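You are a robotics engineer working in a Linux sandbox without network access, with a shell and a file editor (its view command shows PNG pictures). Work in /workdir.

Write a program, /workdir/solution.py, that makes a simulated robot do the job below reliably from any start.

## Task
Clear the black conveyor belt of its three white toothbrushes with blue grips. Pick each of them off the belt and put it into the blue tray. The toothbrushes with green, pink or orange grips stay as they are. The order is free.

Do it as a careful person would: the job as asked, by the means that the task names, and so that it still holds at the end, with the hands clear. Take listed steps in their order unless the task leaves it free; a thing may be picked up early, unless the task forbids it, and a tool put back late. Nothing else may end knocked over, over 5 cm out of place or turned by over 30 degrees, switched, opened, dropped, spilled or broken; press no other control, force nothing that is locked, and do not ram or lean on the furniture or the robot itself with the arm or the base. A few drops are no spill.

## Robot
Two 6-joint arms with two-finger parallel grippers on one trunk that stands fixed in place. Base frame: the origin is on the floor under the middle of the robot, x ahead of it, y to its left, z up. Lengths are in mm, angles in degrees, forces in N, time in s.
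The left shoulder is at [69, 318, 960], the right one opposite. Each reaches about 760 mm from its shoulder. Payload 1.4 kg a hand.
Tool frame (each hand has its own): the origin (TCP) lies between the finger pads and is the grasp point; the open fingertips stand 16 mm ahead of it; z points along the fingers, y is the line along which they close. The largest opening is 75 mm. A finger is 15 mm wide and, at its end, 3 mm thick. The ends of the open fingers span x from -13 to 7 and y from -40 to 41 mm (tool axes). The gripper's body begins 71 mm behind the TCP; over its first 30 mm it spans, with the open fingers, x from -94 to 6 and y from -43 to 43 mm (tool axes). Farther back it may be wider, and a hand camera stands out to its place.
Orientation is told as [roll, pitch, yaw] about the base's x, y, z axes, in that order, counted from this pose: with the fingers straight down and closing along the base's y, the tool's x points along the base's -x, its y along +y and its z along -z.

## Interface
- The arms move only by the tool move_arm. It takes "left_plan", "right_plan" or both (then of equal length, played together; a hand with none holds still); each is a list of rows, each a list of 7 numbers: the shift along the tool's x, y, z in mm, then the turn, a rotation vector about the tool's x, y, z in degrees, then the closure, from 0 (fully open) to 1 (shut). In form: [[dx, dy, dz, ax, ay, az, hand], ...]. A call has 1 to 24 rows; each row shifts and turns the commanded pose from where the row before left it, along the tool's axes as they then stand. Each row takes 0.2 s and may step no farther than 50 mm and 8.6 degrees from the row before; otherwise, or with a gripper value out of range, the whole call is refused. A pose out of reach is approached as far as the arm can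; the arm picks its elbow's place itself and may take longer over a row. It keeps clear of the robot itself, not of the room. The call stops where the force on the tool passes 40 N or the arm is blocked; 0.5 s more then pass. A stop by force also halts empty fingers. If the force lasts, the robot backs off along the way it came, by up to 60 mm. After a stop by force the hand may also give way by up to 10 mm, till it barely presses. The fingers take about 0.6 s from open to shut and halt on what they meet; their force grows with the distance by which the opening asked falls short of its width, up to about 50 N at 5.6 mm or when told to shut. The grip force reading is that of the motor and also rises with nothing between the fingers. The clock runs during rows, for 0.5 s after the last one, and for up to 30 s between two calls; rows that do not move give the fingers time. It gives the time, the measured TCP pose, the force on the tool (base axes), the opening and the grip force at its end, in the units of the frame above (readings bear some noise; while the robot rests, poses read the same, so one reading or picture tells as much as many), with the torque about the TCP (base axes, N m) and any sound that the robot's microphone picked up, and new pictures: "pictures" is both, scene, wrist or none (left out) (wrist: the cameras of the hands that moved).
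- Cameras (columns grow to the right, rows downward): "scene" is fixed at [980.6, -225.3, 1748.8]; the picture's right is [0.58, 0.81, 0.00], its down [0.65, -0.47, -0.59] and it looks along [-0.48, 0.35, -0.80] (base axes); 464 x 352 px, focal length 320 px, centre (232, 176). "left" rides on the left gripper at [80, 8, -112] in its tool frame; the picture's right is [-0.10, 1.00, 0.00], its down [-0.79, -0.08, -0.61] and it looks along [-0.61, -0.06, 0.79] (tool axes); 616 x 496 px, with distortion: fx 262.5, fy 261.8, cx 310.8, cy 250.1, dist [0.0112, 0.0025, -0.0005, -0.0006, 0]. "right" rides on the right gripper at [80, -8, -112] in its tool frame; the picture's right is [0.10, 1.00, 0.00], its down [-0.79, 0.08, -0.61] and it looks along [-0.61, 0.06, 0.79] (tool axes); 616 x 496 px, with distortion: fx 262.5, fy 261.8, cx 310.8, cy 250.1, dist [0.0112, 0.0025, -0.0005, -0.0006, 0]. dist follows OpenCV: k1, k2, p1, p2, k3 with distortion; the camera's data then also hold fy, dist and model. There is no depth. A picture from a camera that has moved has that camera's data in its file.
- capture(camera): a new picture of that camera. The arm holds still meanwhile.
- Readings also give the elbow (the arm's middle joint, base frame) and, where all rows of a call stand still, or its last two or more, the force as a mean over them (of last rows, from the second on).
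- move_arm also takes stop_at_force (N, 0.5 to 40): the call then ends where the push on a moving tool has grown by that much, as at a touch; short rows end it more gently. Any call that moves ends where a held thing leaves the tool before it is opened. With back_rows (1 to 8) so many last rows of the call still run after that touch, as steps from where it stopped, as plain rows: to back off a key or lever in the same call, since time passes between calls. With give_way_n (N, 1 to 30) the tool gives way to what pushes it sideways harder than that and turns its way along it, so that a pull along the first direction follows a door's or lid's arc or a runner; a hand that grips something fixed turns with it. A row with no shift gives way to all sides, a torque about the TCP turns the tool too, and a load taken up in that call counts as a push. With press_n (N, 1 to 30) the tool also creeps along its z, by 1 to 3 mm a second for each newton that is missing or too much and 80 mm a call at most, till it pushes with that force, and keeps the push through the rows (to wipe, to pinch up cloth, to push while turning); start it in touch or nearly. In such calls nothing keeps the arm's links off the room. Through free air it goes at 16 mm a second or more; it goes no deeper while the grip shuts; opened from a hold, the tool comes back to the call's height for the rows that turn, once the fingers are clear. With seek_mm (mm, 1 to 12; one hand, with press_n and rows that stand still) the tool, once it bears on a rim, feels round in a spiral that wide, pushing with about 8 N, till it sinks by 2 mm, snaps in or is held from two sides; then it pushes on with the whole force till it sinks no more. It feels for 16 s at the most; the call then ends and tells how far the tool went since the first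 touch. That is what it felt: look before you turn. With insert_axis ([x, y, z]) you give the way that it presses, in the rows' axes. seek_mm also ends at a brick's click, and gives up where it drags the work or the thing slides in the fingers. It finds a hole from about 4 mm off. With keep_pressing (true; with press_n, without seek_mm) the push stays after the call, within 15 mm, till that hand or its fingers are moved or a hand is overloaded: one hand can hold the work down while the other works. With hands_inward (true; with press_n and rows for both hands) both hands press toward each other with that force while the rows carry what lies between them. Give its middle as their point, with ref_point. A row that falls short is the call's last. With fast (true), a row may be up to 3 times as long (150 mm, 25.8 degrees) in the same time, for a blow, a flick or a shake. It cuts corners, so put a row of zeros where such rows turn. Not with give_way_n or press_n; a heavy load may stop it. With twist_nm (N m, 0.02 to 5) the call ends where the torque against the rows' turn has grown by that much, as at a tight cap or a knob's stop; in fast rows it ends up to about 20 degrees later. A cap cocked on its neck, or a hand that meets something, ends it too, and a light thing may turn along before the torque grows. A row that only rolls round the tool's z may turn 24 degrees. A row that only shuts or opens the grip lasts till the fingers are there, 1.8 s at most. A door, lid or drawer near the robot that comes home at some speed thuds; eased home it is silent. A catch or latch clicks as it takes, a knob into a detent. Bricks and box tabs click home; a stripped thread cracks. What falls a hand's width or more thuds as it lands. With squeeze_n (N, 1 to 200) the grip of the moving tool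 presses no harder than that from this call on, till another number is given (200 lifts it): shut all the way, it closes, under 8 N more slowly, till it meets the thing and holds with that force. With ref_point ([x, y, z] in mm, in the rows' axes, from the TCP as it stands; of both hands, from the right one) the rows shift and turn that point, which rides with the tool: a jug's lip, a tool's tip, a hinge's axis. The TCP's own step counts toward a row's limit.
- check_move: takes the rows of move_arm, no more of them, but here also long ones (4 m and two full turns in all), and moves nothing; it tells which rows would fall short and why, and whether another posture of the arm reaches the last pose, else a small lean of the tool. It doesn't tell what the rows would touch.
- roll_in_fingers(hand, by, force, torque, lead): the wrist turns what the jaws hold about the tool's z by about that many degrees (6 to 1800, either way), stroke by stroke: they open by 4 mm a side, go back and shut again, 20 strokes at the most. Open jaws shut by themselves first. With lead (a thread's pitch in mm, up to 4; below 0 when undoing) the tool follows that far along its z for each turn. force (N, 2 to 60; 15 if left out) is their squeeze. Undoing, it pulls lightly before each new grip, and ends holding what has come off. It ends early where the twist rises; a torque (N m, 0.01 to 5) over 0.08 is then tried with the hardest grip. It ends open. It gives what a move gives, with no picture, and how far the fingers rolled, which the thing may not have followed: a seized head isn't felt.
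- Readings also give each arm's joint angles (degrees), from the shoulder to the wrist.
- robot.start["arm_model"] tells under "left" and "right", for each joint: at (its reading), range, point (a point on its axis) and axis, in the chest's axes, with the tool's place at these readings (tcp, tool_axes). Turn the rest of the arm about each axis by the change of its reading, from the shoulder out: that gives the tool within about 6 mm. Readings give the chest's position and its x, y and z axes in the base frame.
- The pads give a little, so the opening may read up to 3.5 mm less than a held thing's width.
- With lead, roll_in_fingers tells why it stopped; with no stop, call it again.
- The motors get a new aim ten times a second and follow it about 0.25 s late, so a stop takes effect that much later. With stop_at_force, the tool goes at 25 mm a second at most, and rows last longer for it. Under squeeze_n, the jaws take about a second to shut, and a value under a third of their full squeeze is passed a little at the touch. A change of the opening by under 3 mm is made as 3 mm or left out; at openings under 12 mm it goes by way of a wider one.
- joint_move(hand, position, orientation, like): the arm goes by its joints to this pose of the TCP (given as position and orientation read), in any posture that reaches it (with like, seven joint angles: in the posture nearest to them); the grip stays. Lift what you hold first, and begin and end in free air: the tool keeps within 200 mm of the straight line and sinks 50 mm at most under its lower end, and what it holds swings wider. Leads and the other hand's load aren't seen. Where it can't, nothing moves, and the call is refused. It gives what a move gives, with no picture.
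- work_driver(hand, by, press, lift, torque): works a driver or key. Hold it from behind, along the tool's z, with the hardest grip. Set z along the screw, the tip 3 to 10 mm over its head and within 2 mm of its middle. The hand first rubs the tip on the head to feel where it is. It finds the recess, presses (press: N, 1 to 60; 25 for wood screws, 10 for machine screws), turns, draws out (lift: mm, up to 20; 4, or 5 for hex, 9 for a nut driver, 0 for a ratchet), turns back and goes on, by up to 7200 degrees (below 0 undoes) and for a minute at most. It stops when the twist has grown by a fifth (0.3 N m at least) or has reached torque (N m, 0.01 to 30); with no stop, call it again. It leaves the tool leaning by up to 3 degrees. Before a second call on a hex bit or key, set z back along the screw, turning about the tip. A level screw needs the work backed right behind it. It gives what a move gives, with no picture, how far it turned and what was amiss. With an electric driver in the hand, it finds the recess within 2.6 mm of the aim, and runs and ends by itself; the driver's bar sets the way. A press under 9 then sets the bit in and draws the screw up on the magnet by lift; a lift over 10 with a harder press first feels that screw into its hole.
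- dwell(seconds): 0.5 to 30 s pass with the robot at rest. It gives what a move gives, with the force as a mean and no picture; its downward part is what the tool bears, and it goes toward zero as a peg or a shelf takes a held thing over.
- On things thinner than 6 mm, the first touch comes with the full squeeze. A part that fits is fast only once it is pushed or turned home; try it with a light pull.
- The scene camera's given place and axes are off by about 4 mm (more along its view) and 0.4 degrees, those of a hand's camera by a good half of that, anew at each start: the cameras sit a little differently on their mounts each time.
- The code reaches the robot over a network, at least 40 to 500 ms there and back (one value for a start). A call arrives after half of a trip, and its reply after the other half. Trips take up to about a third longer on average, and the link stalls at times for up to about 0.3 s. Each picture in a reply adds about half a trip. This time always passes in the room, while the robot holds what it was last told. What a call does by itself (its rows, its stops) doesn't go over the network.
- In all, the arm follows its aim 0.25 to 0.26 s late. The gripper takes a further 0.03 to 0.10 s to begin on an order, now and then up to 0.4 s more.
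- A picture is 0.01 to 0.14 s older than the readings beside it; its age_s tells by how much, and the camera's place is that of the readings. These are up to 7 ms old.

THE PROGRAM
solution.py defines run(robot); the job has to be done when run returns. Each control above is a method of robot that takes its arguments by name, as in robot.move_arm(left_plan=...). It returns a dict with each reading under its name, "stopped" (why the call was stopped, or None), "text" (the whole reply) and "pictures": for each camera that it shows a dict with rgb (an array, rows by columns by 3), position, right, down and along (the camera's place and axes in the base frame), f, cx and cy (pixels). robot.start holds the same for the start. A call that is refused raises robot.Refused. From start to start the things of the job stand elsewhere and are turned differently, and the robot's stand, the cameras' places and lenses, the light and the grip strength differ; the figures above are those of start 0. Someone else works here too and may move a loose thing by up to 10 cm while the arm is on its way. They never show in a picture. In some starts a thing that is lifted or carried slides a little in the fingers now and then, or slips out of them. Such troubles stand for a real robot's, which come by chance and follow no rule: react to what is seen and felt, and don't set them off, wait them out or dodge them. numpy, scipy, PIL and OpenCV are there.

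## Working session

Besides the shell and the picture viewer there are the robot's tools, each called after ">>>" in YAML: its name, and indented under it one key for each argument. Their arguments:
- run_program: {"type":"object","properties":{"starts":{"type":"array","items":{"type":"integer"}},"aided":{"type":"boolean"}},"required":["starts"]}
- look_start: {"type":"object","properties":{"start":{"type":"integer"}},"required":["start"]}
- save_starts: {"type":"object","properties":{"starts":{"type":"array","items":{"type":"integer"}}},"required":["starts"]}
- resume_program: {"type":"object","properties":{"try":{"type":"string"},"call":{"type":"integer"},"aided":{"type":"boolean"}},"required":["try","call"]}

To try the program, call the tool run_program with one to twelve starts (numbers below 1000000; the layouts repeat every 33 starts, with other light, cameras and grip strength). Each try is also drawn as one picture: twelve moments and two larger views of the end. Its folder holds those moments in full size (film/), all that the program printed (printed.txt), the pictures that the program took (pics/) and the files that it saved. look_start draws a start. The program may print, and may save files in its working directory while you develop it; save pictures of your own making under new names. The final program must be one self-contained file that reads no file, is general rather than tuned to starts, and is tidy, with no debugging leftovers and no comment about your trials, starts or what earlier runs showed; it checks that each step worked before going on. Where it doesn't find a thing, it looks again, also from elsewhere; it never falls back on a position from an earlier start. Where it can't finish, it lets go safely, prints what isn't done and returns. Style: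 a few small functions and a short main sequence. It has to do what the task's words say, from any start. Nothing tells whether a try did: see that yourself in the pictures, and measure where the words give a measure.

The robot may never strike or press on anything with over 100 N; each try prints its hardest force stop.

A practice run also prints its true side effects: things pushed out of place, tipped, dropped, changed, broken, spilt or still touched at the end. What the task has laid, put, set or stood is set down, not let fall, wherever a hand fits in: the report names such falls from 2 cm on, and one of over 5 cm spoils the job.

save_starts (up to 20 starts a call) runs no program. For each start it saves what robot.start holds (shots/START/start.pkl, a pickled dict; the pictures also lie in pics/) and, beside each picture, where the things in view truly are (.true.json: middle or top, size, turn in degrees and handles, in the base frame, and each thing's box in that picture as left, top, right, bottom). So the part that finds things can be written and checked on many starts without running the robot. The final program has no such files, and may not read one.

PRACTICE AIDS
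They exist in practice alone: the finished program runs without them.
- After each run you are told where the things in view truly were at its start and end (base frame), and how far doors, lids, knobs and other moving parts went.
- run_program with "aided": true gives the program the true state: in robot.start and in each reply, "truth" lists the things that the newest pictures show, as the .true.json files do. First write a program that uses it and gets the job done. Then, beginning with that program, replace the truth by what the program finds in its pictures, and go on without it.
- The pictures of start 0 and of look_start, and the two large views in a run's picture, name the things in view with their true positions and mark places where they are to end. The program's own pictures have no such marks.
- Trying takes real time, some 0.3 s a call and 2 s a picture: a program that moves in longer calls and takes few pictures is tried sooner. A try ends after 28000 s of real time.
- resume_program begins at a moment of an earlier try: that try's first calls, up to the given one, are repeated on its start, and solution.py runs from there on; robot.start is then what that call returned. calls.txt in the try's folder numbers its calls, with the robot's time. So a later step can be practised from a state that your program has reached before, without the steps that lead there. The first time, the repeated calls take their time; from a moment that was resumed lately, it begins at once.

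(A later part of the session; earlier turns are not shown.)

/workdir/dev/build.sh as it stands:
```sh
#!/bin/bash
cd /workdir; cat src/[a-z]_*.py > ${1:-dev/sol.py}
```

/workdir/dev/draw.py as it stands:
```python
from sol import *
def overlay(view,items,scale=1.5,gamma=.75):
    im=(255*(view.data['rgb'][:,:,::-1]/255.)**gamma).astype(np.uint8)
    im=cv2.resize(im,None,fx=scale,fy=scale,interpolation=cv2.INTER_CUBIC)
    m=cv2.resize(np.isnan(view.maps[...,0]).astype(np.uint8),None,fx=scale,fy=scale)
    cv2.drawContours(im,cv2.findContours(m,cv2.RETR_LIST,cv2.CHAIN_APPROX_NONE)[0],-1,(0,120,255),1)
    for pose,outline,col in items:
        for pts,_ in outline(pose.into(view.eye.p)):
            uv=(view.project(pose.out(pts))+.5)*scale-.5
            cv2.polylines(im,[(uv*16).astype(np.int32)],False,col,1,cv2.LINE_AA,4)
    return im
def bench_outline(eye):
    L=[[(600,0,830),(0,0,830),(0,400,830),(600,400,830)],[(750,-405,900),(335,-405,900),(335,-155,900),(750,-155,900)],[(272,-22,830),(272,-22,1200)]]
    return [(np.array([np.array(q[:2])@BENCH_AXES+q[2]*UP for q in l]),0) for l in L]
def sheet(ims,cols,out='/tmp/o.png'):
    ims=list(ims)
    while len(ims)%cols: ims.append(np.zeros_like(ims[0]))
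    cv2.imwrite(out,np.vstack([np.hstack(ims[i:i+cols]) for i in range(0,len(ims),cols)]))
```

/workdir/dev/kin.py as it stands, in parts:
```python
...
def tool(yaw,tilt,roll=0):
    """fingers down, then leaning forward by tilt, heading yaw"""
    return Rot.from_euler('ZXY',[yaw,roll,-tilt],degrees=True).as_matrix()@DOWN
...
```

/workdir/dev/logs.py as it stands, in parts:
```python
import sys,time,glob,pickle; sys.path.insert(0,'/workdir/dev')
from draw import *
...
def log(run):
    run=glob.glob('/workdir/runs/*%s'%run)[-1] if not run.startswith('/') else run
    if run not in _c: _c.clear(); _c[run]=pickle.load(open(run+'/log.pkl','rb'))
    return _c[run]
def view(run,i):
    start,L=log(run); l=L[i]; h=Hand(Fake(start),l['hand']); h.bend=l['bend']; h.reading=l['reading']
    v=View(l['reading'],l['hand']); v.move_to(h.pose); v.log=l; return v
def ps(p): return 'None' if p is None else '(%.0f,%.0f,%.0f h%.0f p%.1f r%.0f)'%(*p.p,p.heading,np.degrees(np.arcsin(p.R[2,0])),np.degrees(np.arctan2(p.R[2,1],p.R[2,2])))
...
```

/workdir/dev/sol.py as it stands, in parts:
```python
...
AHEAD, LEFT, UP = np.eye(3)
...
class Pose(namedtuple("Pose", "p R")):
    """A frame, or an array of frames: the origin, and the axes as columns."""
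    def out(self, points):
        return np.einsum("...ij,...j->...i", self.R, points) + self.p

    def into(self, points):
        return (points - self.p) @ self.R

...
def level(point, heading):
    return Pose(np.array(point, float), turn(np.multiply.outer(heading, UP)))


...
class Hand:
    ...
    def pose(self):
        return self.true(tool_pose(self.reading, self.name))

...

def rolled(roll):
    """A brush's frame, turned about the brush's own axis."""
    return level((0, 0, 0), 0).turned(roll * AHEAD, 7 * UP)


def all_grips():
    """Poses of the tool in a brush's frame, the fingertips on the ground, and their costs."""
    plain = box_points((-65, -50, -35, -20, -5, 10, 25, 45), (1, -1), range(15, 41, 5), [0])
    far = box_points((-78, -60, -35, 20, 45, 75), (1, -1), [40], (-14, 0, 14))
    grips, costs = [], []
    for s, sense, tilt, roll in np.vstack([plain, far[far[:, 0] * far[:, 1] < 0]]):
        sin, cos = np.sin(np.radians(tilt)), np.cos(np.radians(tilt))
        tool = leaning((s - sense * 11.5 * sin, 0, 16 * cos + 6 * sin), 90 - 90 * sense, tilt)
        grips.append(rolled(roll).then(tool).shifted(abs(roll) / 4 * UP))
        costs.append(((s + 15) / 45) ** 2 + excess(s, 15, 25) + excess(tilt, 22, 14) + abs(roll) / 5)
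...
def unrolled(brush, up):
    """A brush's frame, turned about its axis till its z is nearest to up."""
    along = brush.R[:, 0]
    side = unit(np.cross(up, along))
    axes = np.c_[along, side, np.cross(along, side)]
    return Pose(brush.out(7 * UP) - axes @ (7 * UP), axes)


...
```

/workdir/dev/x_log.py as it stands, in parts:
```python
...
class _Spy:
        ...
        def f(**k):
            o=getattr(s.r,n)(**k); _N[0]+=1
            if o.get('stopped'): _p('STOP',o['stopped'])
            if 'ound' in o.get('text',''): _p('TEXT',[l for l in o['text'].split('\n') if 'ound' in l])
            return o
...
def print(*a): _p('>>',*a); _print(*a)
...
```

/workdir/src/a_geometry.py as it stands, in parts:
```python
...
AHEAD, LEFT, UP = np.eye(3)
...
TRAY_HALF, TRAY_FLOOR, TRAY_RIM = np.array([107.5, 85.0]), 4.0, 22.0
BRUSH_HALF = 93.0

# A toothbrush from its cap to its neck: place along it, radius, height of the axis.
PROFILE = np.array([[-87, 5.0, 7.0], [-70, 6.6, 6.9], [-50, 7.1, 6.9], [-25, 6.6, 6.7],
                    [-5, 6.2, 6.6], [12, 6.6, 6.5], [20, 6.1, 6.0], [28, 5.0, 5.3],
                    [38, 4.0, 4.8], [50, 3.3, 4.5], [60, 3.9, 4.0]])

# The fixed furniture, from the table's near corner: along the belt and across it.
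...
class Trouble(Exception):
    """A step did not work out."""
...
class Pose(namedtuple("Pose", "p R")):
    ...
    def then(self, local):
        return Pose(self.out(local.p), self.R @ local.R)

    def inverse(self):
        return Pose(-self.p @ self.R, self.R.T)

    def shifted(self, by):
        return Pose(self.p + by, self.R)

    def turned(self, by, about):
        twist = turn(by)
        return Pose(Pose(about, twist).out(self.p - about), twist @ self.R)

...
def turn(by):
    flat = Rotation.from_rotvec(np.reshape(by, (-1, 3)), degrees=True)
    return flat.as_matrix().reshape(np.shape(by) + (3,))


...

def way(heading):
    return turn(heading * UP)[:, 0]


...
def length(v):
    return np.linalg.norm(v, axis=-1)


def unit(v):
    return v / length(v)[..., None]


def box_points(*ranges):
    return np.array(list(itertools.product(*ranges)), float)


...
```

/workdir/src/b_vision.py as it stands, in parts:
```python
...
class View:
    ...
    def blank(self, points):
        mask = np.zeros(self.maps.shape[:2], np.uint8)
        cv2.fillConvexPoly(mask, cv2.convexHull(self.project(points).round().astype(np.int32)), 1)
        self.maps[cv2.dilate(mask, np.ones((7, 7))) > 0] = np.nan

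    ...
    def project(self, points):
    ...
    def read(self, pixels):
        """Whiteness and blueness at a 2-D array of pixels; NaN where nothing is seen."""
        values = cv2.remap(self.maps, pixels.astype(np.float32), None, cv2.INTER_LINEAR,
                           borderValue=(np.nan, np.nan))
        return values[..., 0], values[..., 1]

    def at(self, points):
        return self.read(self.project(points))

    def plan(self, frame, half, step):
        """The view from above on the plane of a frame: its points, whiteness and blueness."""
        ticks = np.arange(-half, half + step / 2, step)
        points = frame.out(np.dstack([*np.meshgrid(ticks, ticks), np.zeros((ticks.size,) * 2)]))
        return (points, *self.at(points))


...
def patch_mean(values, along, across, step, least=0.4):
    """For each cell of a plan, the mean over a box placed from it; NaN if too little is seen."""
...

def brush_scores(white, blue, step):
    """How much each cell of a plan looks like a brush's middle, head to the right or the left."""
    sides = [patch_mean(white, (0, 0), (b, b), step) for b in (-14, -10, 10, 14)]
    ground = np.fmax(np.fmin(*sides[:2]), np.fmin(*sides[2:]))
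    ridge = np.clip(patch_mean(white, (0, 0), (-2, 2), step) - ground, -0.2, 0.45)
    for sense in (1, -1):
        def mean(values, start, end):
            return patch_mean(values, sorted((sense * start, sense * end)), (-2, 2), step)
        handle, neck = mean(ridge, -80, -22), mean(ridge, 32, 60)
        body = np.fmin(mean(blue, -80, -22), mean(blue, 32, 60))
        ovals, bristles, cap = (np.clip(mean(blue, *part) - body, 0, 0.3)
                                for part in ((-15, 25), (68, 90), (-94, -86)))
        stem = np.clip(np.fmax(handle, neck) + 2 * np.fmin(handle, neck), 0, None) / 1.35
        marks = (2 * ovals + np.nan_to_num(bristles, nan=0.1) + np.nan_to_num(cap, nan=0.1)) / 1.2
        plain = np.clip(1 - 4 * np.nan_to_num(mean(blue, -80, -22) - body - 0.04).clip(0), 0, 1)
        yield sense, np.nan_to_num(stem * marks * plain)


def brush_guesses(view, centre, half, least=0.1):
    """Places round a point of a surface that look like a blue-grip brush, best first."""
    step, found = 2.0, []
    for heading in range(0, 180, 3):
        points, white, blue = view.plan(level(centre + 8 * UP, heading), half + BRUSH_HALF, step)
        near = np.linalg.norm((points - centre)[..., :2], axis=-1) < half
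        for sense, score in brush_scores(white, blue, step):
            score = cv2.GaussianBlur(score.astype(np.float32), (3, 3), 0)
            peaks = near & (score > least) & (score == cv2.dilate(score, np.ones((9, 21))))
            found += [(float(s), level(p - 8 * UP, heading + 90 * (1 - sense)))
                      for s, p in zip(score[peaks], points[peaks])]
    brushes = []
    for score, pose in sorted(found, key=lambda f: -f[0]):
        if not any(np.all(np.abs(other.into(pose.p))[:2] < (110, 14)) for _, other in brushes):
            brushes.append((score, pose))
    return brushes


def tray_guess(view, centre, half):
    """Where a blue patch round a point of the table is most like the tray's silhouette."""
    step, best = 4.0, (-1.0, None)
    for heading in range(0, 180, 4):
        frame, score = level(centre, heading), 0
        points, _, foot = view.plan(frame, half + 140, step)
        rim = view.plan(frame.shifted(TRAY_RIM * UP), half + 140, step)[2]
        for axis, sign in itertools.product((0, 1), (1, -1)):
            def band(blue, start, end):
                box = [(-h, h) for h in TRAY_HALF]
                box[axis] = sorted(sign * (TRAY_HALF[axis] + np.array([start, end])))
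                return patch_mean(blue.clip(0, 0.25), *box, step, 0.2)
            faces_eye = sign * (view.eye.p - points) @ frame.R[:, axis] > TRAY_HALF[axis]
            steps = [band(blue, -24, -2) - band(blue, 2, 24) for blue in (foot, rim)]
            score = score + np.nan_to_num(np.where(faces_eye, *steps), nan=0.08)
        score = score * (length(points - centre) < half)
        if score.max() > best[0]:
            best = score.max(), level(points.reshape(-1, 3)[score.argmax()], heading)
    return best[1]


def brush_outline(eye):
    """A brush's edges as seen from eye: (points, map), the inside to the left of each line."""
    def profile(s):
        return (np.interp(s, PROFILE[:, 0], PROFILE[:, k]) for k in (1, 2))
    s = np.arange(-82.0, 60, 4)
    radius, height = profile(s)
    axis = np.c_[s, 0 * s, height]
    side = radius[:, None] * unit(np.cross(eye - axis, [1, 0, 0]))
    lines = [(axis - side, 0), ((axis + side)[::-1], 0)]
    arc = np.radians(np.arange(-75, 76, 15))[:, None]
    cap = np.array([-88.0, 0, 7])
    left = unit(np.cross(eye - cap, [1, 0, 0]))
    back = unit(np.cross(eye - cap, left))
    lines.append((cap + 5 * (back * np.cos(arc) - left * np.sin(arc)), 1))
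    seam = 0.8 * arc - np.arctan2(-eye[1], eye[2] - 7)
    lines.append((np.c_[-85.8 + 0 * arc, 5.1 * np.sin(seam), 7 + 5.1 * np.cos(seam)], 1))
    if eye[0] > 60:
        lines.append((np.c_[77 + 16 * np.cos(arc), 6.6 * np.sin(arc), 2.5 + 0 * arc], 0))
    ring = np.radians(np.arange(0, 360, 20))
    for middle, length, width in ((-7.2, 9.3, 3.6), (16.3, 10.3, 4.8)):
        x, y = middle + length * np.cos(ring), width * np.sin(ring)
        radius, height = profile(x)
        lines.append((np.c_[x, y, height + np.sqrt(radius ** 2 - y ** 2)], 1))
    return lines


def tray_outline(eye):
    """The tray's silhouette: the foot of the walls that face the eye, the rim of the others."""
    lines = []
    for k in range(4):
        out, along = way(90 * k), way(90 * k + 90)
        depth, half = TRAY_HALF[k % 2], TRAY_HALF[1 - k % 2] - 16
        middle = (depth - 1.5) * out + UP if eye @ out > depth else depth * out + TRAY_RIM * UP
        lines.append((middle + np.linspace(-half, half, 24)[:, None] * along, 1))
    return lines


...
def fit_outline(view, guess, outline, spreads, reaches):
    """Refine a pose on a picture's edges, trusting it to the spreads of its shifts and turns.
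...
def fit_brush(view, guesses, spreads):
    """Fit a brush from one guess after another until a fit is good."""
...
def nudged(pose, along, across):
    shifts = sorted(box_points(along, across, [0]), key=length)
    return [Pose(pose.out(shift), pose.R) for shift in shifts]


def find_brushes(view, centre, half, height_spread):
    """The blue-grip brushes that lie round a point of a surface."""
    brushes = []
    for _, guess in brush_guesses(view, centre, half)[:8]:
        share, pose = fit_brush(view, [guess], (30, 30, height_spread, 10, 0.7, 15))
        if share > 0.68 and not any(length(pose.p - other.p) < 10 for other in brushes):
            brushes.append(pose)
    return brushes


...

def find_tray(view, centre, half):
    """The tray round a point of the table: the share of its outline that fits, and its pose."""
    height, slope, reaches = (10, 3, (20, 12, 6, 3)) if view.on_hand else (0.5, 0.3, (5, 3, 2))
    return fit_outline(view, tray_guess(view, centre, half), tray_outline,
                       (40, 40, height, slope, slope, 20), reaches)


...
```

View /tmp/o.png

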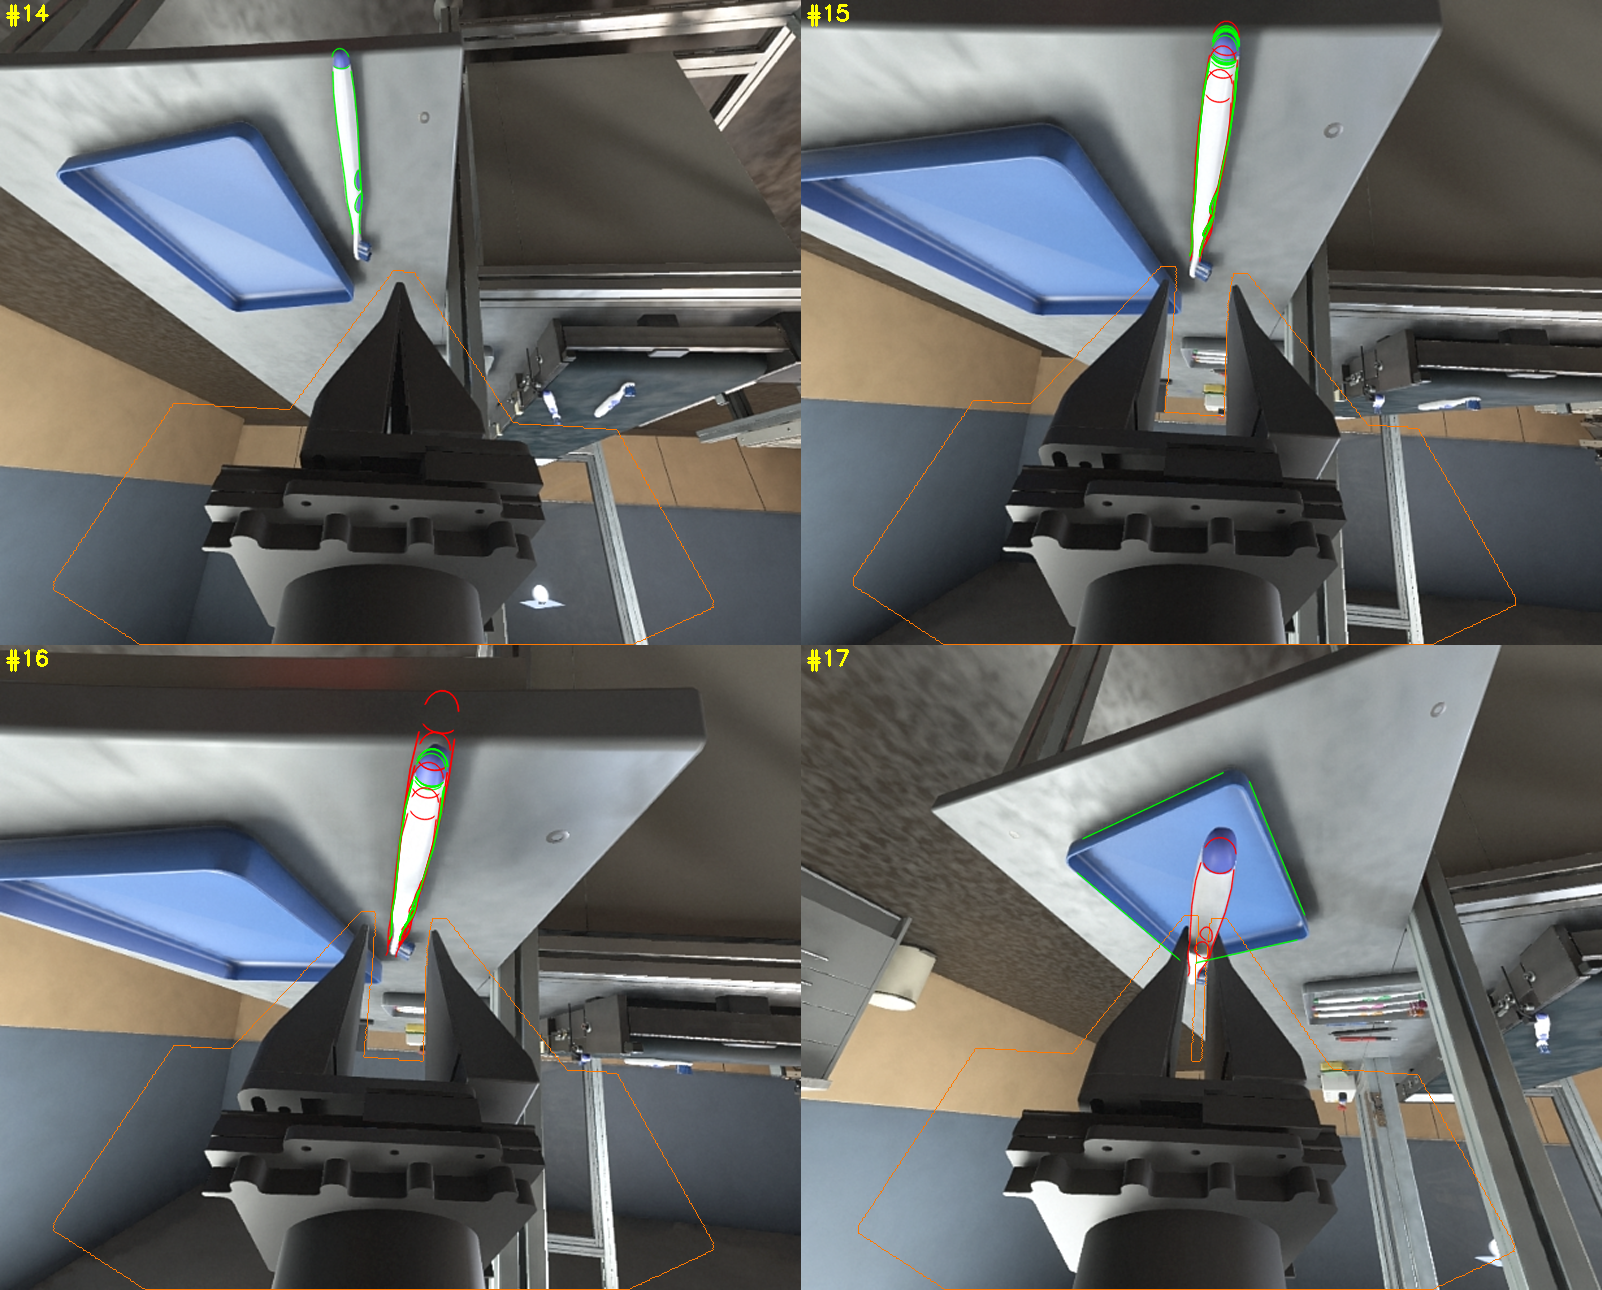

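```bash
cd /workdir && cat > /tmp/a.py <<'E'
import sys; sys.path.insert(0,'/workdir/dev')
from logs import *
def orth(v,pose,z=6,res=.16):
    xs=np.arange(-105,105,res); ys=np.arange(22,-22,-res)
    X,Y=np.meshgrid(xs,ys); P=pose.out(np.dstack([X,Y,0*X+z]))
    uv=v.project(P).astype(np.float32)
    im=cv2.remap(v.data['rgb'][:,:,::-1],uv,None,cv2.INTER_CUBIC).copy()
    for x in range(-100,101,10):
        c=int((x+105)/res); cv2.line(im,(c,0),(c,12),(0,255,255),1); cv2.putText(im,str(x),(c-10,24),0,.35,(0,255,255),1)
    for y in range(-20,21,5):
        r=int((22-y)/res); cv2.line(im,(0,r),(15,r),(0,255,255),1); cv2.putText(im,str(y),(16,r+3),0,.35,(0,255,255),1)
    print(pose.into(v.eye.p))
    return im
ims=[]
v=view('012_start25',14); f=[f for f in v.log['fits'] if f[0][0]=='b'][0]; ims.append(orth(v,unrolled(Pose(*f[3]),UP)))
v=view('012_start25',11); f=[f for f in v.log['fits'] if f[0][0]=='b'][0]; ims.append(orth(v,unrolled(Pose(*f[3]),UP)))
for i in (20,42):
    v=view('012_start0',i); ims.append(orth(v,level((488,-5,829),46)))
v=view('012_start0',4); f=[f for f in v.log['fits'] if f[0][0]=='b'][2]; ims.append(orth(v,unrolled(Pose(*f[3]),UP)))
sheet(ims,1)
E
python /tmp/a.py
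```

```text
[-193.5  41.6 240.2]
[-243.8   6.9 239.0]
[-180.7  52.9 234.5]
[-170.9   9.5 242.7]
[-201.5  12.8 234.2]
```

View /tmp/o.png

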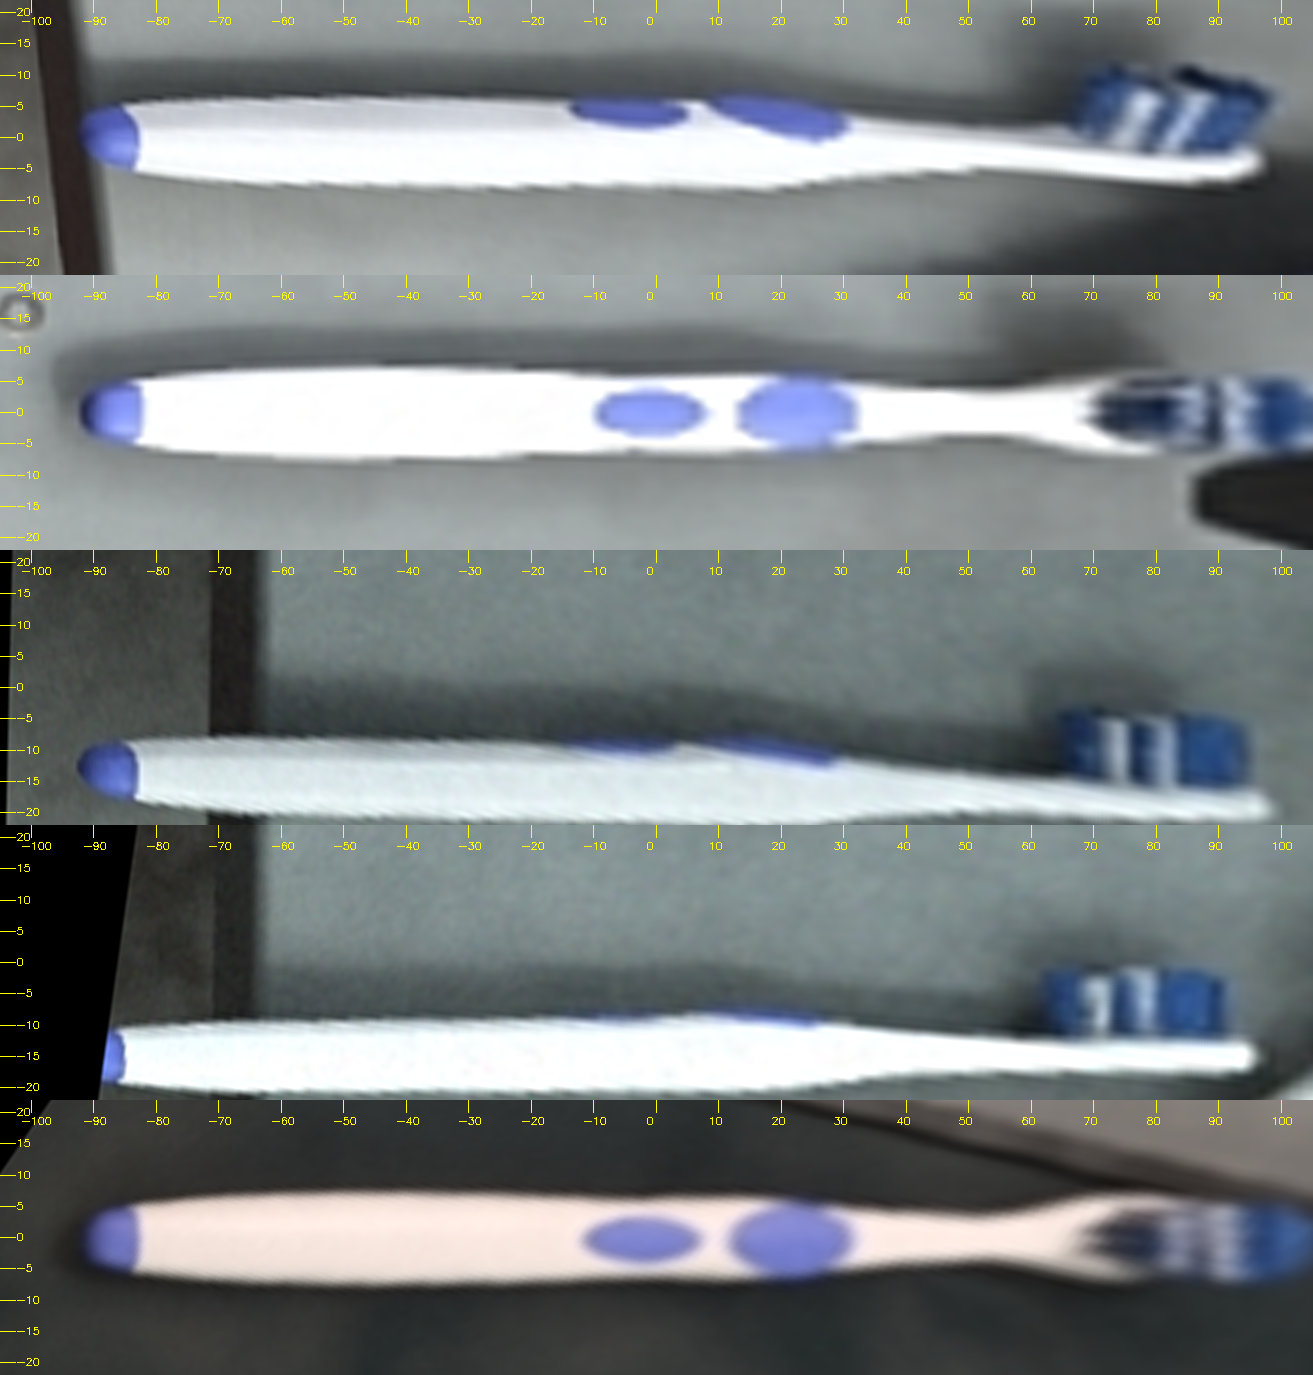

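```bash
cd /workdir && rm -rf src_v1 && cp -r src src_v1 && python - <<'E'
import re
p='src/a_geometry.py'; s=open(p).read()
s=s.replace('''BRUSH_HALF = 93.0

# A toothbrush from its cap to its neck: place along it, radius, height of the axis.
PROFILE = np.array([[-87, 5.0, 7.0], [-70, 6.6, 6.9], [-50, 7.1, 6.9], [-25, 6.6, 6.7],
                    [-5, 6.2, 6.6], [12, 6.6, 6.5], [20, 6.1, 6.0], [28, 5.0, 5.3],
                    [38, 4.0, 4.8], [50, 3.3, 4.5], [60, 3.9, 4.0]])
''','''BRUSHES, BRUSH_HALF, BRUSH_RADIUS = 3, 93.0, 7.0

# A toothbrush from its cap to its neck: place along its axis, radius, height over the axis.
PROFILE = np.array([[-87, 5.0, 0.0], [-70, 6.6, -0.1], [-50, 7.1, -0.1], [-25, 6.6, -0.3],
                    [-5, 6.2, -0.4], [12, 6.6, -0.5], [20, 6.1, -1.0], [28, 5.0, -1.7],
                    [38, 4.0, -2.2], [50, 3.3, -2.5], [60, 3.9, -3.0]])
''')
s=s.replace('''def way(heading):''','''def rolled(roll):
    return Pose(np.zeros(3), turn(roll * AHEAD))


def upright(brush):
    return level(brush.p, brush.heading)


def lying(brush):
    """A brush's frame without its slope, rolled as it is."""
    return upright(brush).then(rolled(np.degrees(np.arctan2(brush.R[2, 1], brush.R[2, 2]))))


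def way(heading):''')
open(p,'w').write(s)

p='src/b_vision.py'; s=open(p).read()
a=s.index('def brush_scores'); b=s.index('def tray_guess')
s=s[:a]+'''def brush_scores(white, blue, step):
    """How much each cell of a plan looks like a brush's middle, head to the right or the left."""
    sides = [patch_mean(white, (0, 0), (b, b), step) for b in (-14, -10, 10, 14)]
    ground = np.fmax(np.fmin(*sides[:2]), np.fmin(*sides[2:]))
    ridge = np.clip(patch_mean(white, (0, 0), (-2, 2), step) - ground, -0.2, 0.45)
    for sense in (1, -1):
        def mean(values, start, end, aside=0):
            along = sorted((sense * start, sense * end))
            return patch_mean(values, along, (aside - 2, aside + 2), step)
        handle, neck = mean(ridge, -80, -22), mean(ridge, 32, 60)
        body = np.fmin(mean(blue, -80, -22), mean(blue, 32, 60))
        head = np.fmax.reduce([mean(blue, 68, 90, aside) for aside in (-6, 0, 6)])
        ovals, bristles, cap = (np.clip(part - body, 0, 0.3)
                                for part in (mean(blue, -15, 25), head, mean(blue, -94, -86)))
        stem = np.clip(np.fmax(handle, neck) + 2 * np.fmin(handle, neck), 0, None) / 1.35
        marks = (2 * ovals + np.nan_to_num(bristles, nan=0.1) + np.nan_to_num(cap, nan=0.1)) / 1.2
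        plain = np.clip(1 - 4 * np.nan_to_num(mean(blue, -80, -22) - body - 0.04).clip(0), 0, 1)
        yield sense, np.nan_to_num(stem * marks * plain)


def same_brush(one, other):
    return np.all(np.abs(upright(one).into(other.p))[:2] < (110, 9))


def brush_guesses(view, centre, half):
    """Places round a point of a surface that look like a blue-grip brush, best first."""
    step, found = 2.0, []
    for heading in range(0, 180, 3):
        frame = level(centre + BRUSH_RADIUS * UP, heading)
        points, white, blue = view.plan(frame, half + BRUSH_HALF, step)
        near = length(points - frame.p) < half
        for sense, score in brush_scores(white, blue, step):
            score = cv2.GaussianBlur(score.astype(np.float32), (3, 3), 0)
            peaks = near & (score > 0.1) & (score == cv2.dilate(score, np.ones((9, 21))))
            found += [(s, level(p, heading + 90 * (1 - sense)))
                      for s, p in zip(score[peaks], points[peaks])]
    guesses = []
    for _, pose in sorted(found, key=lambda f: -f[0])[:400]:
        if not any(same_brush(g, pose) and g.R[:, 0] @ pose.R[:, 0] > 0 for g in guesses):
            guesses.append(pose)
    return guesses[:12]


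'''+s[b:]
a=s.index('def brush_outline'); b=s.index('def tray_outline')
s=s[:a]+'''def brush_outline(eye):
    """A brush's edges as seen from eye: (points, map), the inside to the left of each line."""
    def profile(s):
        return (np.interp(s, PROFILE[:, 0], PROFILE[:, k]) for k in (1, 2))
    s = np.arange(-82.0, 60, 4)
    radius, height = profile(s)
    axis, left = np.c_[s, 0 * s, height], unit(np.cross(eye, AHEAD))
    lines = [(axis - np.outer(radius, left), 0), ((axis + np.outer(radius, left))[::-1], 0)]
    arc = np.radians(np.arange(-75, 76, 15))[:, None]
    back = unit(np.cross(eye + 88 * AHEAD, left))
    lines.append((5 * (back * np.cos(arc) - left * np.sin(arc)) - 88 * AHEAD, 1))
    seam = 0.8 * arc - np.arctan2(-eye[1], eye[2])
    lines.append((np.c_[0 * arc - 85.8, 5.1 * np.sin(seam), 5.1 * np.cos(seam)], 1))
    from_above = eye[2] > 0.6 * abs(eye[1])
    if not from_above:
        tufts = np.c_[np.linspace(68, 88, 8), np.zeros(8), np.full(8, 9.0)]
        lines.append((tufts[::-1] if left[2] > 0 else tufts, 1))
        return lines
    if eye[0] > 60:
        lines.append((np.c_[77 + 16 * np.cos(arc), 6.6 * np.sin(arc), 0 * arc - 4.5], 0))
    ring = np.radians(np.arange(0, 360, 20))
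    for middle, long, wide in ((-7.2, 9.3, 3.6), (16.3, 10.3, 4.8)):
        x, y = middle + long * np.cos(ring), wide * np.sin(ring)
        radius, height = profile(x)
        lines.append((np.c_[x, y, height + np.sqrt(radius ** 2 - y ** 2)], 1))
    return lines


'''+s[b:]
a=s.index('def find_brushes'); b=s.index('def find_tray')
s=s[:a]+'''def has_blue_grip(view, brush):
    marks = [(-89, 0, 0), (-7, 0, 6), (16, 0, 6)]
    blue = view.at(brush.out([marks, [(s, 0, 0) for s in (-70, -50, -30)]]))[1]
    return np.fmax.reduce(blue[0]) - np.fmin.reduce(blue[1]) > 0.15


def find_brushes(view, centre, half):
    """The blue-grip brushes that lie round a point of a surface, on their backs or sides."""
    fits = [fit_brush(view, [guess.then(rolled(roll)) for roll in (0, 85, -85)], (30, 30, 6, 10, 0.7, 15))
            for guess in brush_guesses(view, centre, half)]
    brushes = []
    for share, pose in sorted(fits, key=lambda fit: -fit[0]):
        if share > 0.68 and has_blue_grip(view, pose) and not any(same_brush(b, pose) for b in brushes):
            brushes.append(lying(pose))
    return brushes


def track_brush(view, brush):
    guesses = nudged(brush, (0, -10, 10), (0, -6, 6, -12, 12))
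    share, pose = fit_brush(view, guesses, (12, 12, 4, 10, 0.7, 8))
    if share < 0.65:
        raise Trouble("the brush is no longer where it lay")
    return lying(pose)


def track_held(view, held):
    """The pose in the tool frame of the brush in the fingers, which is then blanked out."""
    brush, spreads = view.tool.then(held), (10, 2.5, 0.1, 10, 0.1, 1)
    share, pose = fit_brush(view, [brush], spreads)
    if share < 0.8:
        pinch, hinge = view.tool.out(12 * UP), view.tool.R[:, 1]
        guesses = [guess.turned(pitch * hinge, pinch) for pitch in (0, -10, 10, -20, 20)
                   for guess in nudged(brush, (0, -8, 8, -16, 16), [0])]
        slid_share, slid = fit_brush(view, guesses, spreads)
        if slid_share > share + 0.1:
            share, pose = slid_share, slid
    brush = pose if share > 0.3 else brush
    view.blank(brush.out(box_points((-96, 96), (-9, 9), (-9, 13))))
    return view.tool.inverse().then(brush)


'''+s[b:]
s=s.replace('''    shifts = sorted(box_points(along, across, [0]), key=length)
    return [Pose(pose.out(shift), pose.R) for shift in shifts]''','''    shifts = sorted(box_points(along, across, [0]), key=length)
    return [pose.shifted(s * pose.R[:, 0] + t * upright(pose).R[:, 1]) for s, t, _ in shifts]''')
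open(p,'w').write(s)
E
dev/build.sh; cat > /tmp/a.py <<'E'
import sys; sys.path.insert(0,'/workdir/dev')
from logs import *
def fb(run,i,c,half=230):
    v=view(run,i); t=time.time(); G=brush_guesses(v,np.array(c,float),half); t1=time.time()
    out=[]
    for g in G:
        r=[fit_outline(v,g.then(rolled(k)),brush_outline,(30,30,6,10,.7,15),(8,5,3,3)) for k in (0,85,-85)]
        sh,p=max(r,key=lambda f:f[0])
        if sh>.55: out.append('   %s %s blue=%s'%(['%.2f'%f[0] for f in r],ps(p),has_blue_grip(v,p)))
    print(run,i,'%.1f %.1f'%(t1-t,time.time()-t1),len(G)); print('\n'.join(out))
for i in (20,27,28,34,41,42,48): fb('012_start0',i,(560,20,830))
fb('012_start0',4,(520,550,900)); fb('012_start0',49,(520,550,900))
fb('012_start6',24,(505,25,830))
for i in (14,20,34,51): fb('012_start25',i,(600,-20,836))
E
python /tmp/a.py
```

```text
012_start0 20 2.0 2.1 12
   ['0.72', '0.90', '0.98'] (504,-13,828 h46 p1.4 r-112) blue=True
   ['0.48', '0.57', '0.57'] (442,-77,824 h-135 p-1.6 r-103) blue=False
   ['0.49', '0.71', '0.62'] (474,-59,791 h-128 p-23.7 r86) blue=True
012_start0 27 2.0 2.5 12
   ['0.92', '0.82', '0.82'] (501,69,838 h37 p0.4 r-10) blue=True
   ['0.75', '0.86', '0.85'] (493,-12,836 h45 p-0.3 r119) blue=True
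   ['0.43', '0.50', '0.59'] (483,70,850 h-144 p-1.5 r-98) blue=True
012_start0 28 2.0 2.4 12
   ['0.95', '0.83', '0.80'] (509,59,836 h37 p1.0 r-1) blue=True
   ['0.52', '0.65', '0.69'] (431,-77,850 h-131 p-12.0 r-62) blue=False
   ['0.48', '0.23', '0.67'] (465,-64,800 h-124 p-32.0 r-87) blue=False
   ['0.42', '0.59', '0.27'] (466,-60,809 h57 p38.4 r95) blue=False
   ['0.37', '0.59', '0.45'] (451,15,847 h-143 p23.7 r75) blue=False
012_start0 34 1.8 3.0 12
   ['0.43', '0.62', '0.44'] (694,-37,825 h178 p23.5 r89) blue=False
   ['0.61', '0.59', '0.95'] (505,-5,817 h42 p13.6 r-74) blue=True
   ['0.26', '0.63', '0.37'] (804,-102,827 h-177 p26.9 r50) blue=True
   ['0.43', '0.60', '0.74'] (468,-62,867 h-133 p5.3 r-105) blue=False
012_start0 41 2.1 2.3 12
   ['0.72', '0.74', '0.43'] (558,16,843 h81 p0.3 r90) blue=True
   ['0.66', '0.84', '0.83'] (491,-14,834 h48 p0.4 r134) blue=True
   ['0.58', '0.37', '0.53'] (564,22,836 h-92 p0.3 r8) blue=True
   ['0.71', '0.72', '0.57'] (506,-18,821 h-129 p-4.8 r112) blue=True
012_start0 42 2.1 3.1 12
   ['0.93', '0.91', '0.93'] (569,4,835 h80 p0.9 r-9) blue=True
   ['0.80', '0.88', '0.87'] (722,-64,836 h-30 p1.5 r16) blue=True
   ['0.70', '0.91', '0.91'] (513,-4,800 h50 p27.0 r-114) blue=True
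   ['0.82', '0.81', '0.89'] (719,-48,822 h-16 p-13.4 r-72) blue=True
   ['0.53', '0.72', '0.75'] (476,-47,784 h-132 p-13.5 r-72) blue=False
   ['0.53', '0.51', '0.72'] (479,-47,771 h-129 p-33.8 r-114) blue=False
   ['0.39', '0.66', '0.71'] (482,-37,814 h55 p32.4 r-88) blue=False
012_start0 48 1.9 3.1 12
   ['0.59', '0.62', '0.59'] (733,-68,819 h-35 p1.1 r95) blue=True
   ['0.41', '0.41', '0.63'] (748,-84,829 h166 p2.7 r-105) blue=True
   ['0.49', '0.49', '0.67'] (731,-67,836 h-33 p6.7 r-84) blue=True
   ['0.37', '0.58', '0.33'] (679,-60,840 h158 p9.8 r96) blue=False
   ['0.63', '0.61', '0.89'] (502,-6,816 h43 p17.8 r-67) blue=False
   ['0.48', '0.27', '0.61'] (653,-56,851 h4 p-29.2 r-99) blue=True
   ['0.40', '0.57', '0.49'] (500,-16,835 h-131 p6.3 r119) blue=False
012_start0 4 2.0 2.5 12
   ['0.89', '0.78', '0.78'] (512,534,909 h-150 p0.7 r1) blue=True
   ['0.95', '0.99', '0.95'] (544,487,915 h45 p2.5 r82) blue=True
   ['0.96', '0.86', '0.91'] (432,624,912 h59 p0.3 r1) blue=True
   ['0.55', '0.62', '0.63'] (432,623,885 h-120 p-27.2 r-95) blue=True
   ['0.73', '0.83', '0.77'] (598,582,909 h30 p-0.6 r83) blue=True
   ['0.35', '0.62', '0.57'] (574,567,899 h-142 p-25.5 r78) blue=False
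012_start0 49 1.9 2.2 12

012_start6 24 2.1 2.9 12
   ['0.54', '0.43', '0.94'] (546,-38,815 h146 p-10.7 r-98) blue=False
   ['0.81', '0.33', '0.86'] (537,66,834 h-33 p2.8 r-104) blue=True
   ['0.91', '0.90', '0.82'] (512,29,837 h-34 p1.6 r-3) blue=True
   ['0.92', '0.90', '0.87'] (491,0,838 h-34 p1.7 r1) blue=True
012_start25 14 1.9 2.5 12
   ['0.87', '0.84', '0.85'] (529,-10,844 h38 p-0.4 r-56) blue=True
012_start25 20 2.1 3.1 12
   ['0.60', '0.30', '0.22'] (688,-64,845 h-121 p0.5 r-6) blue=False
   ['0.57', '0.18', '0.47'] (686,-66,846 h-124 p2.0 r11) blue=False
   ['0.23', '0.58', '0.71'] (682,-57,855 h66 p14.2 r-99) blue=True
   ['0.89', '0.88', '0.79'] (680,-73,847 h55 p0.3 r-3) blue=True
   ['0.58', '0.50', '0.68'] (655,-98,855 h-131 p8.3 r-104) blue=False
012_start25 34 1.9 3.0 12
   ['0.83', '0.94', '0.81'] (705,-82,845 h53 p3.0 r65) blue=True
   ['0.67', '0.46', '0.63'] (712,-75,843 h-126 p0.4 r5) blue=True
   ['0.67', '0.61', '0.50'] (714,-74,842 h-126 p-0.2 r5) blue=True
   ['0.50', '0.36', '0.64'] (670,-72,863 h-109 p-19.8 r-81) blue=False
   ['0.28', '0.62', '0.26'] (727,-82,823 h37 p-17.3 r75) blue=True
   ['0.43', '0.46', '0.57'] (691,-91,850 h60 p11.3 r-69) blue=True
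   ['0.56', '0.52', '0.80'] (693,-86,853 h49 p-1.6 r-41) blue=True
   ['0.88', '0.34', '0.70'] (685,-75,844 h-126 p0.6 r4) blue=True
   ['0.60', '0.59', '0.86'] (695,-59,842 h61 p7.8 r-113) blue=True
012_start25 51 2.0 2.9 12
   ['0.96', '0.91', '0.88'] (625,-31,847 h53 p0.8 r-7) blue=True
   ['0.60', '0.30', '0.31'] (645,-14,833 h-129 p1.1 r9) blue=True
   ['0.96', '0.35', '0.58'] (626,-31,846 h53 p1.3 r-7) blue=True
   ['0.84', '0.95', '0.88'] (703,-82,846 h53 p3.0 r62) blue=True
   ['0.69', '0.64', '0.48'] (714,-73,840 h-126 p0.1 r6) blue=True
   ['0.95', '0.72', '0.63'] (624,-32,848 h52 p0.3 r-4) blue=True
   ['0.56', '0.52', '0.50'] (636,-20,841 h-126 p0.2 r12) blue=True
   ['0.79', '0.63', '0.38'] (702,-83,845 h51 p0.9 r-7) blue=True
```

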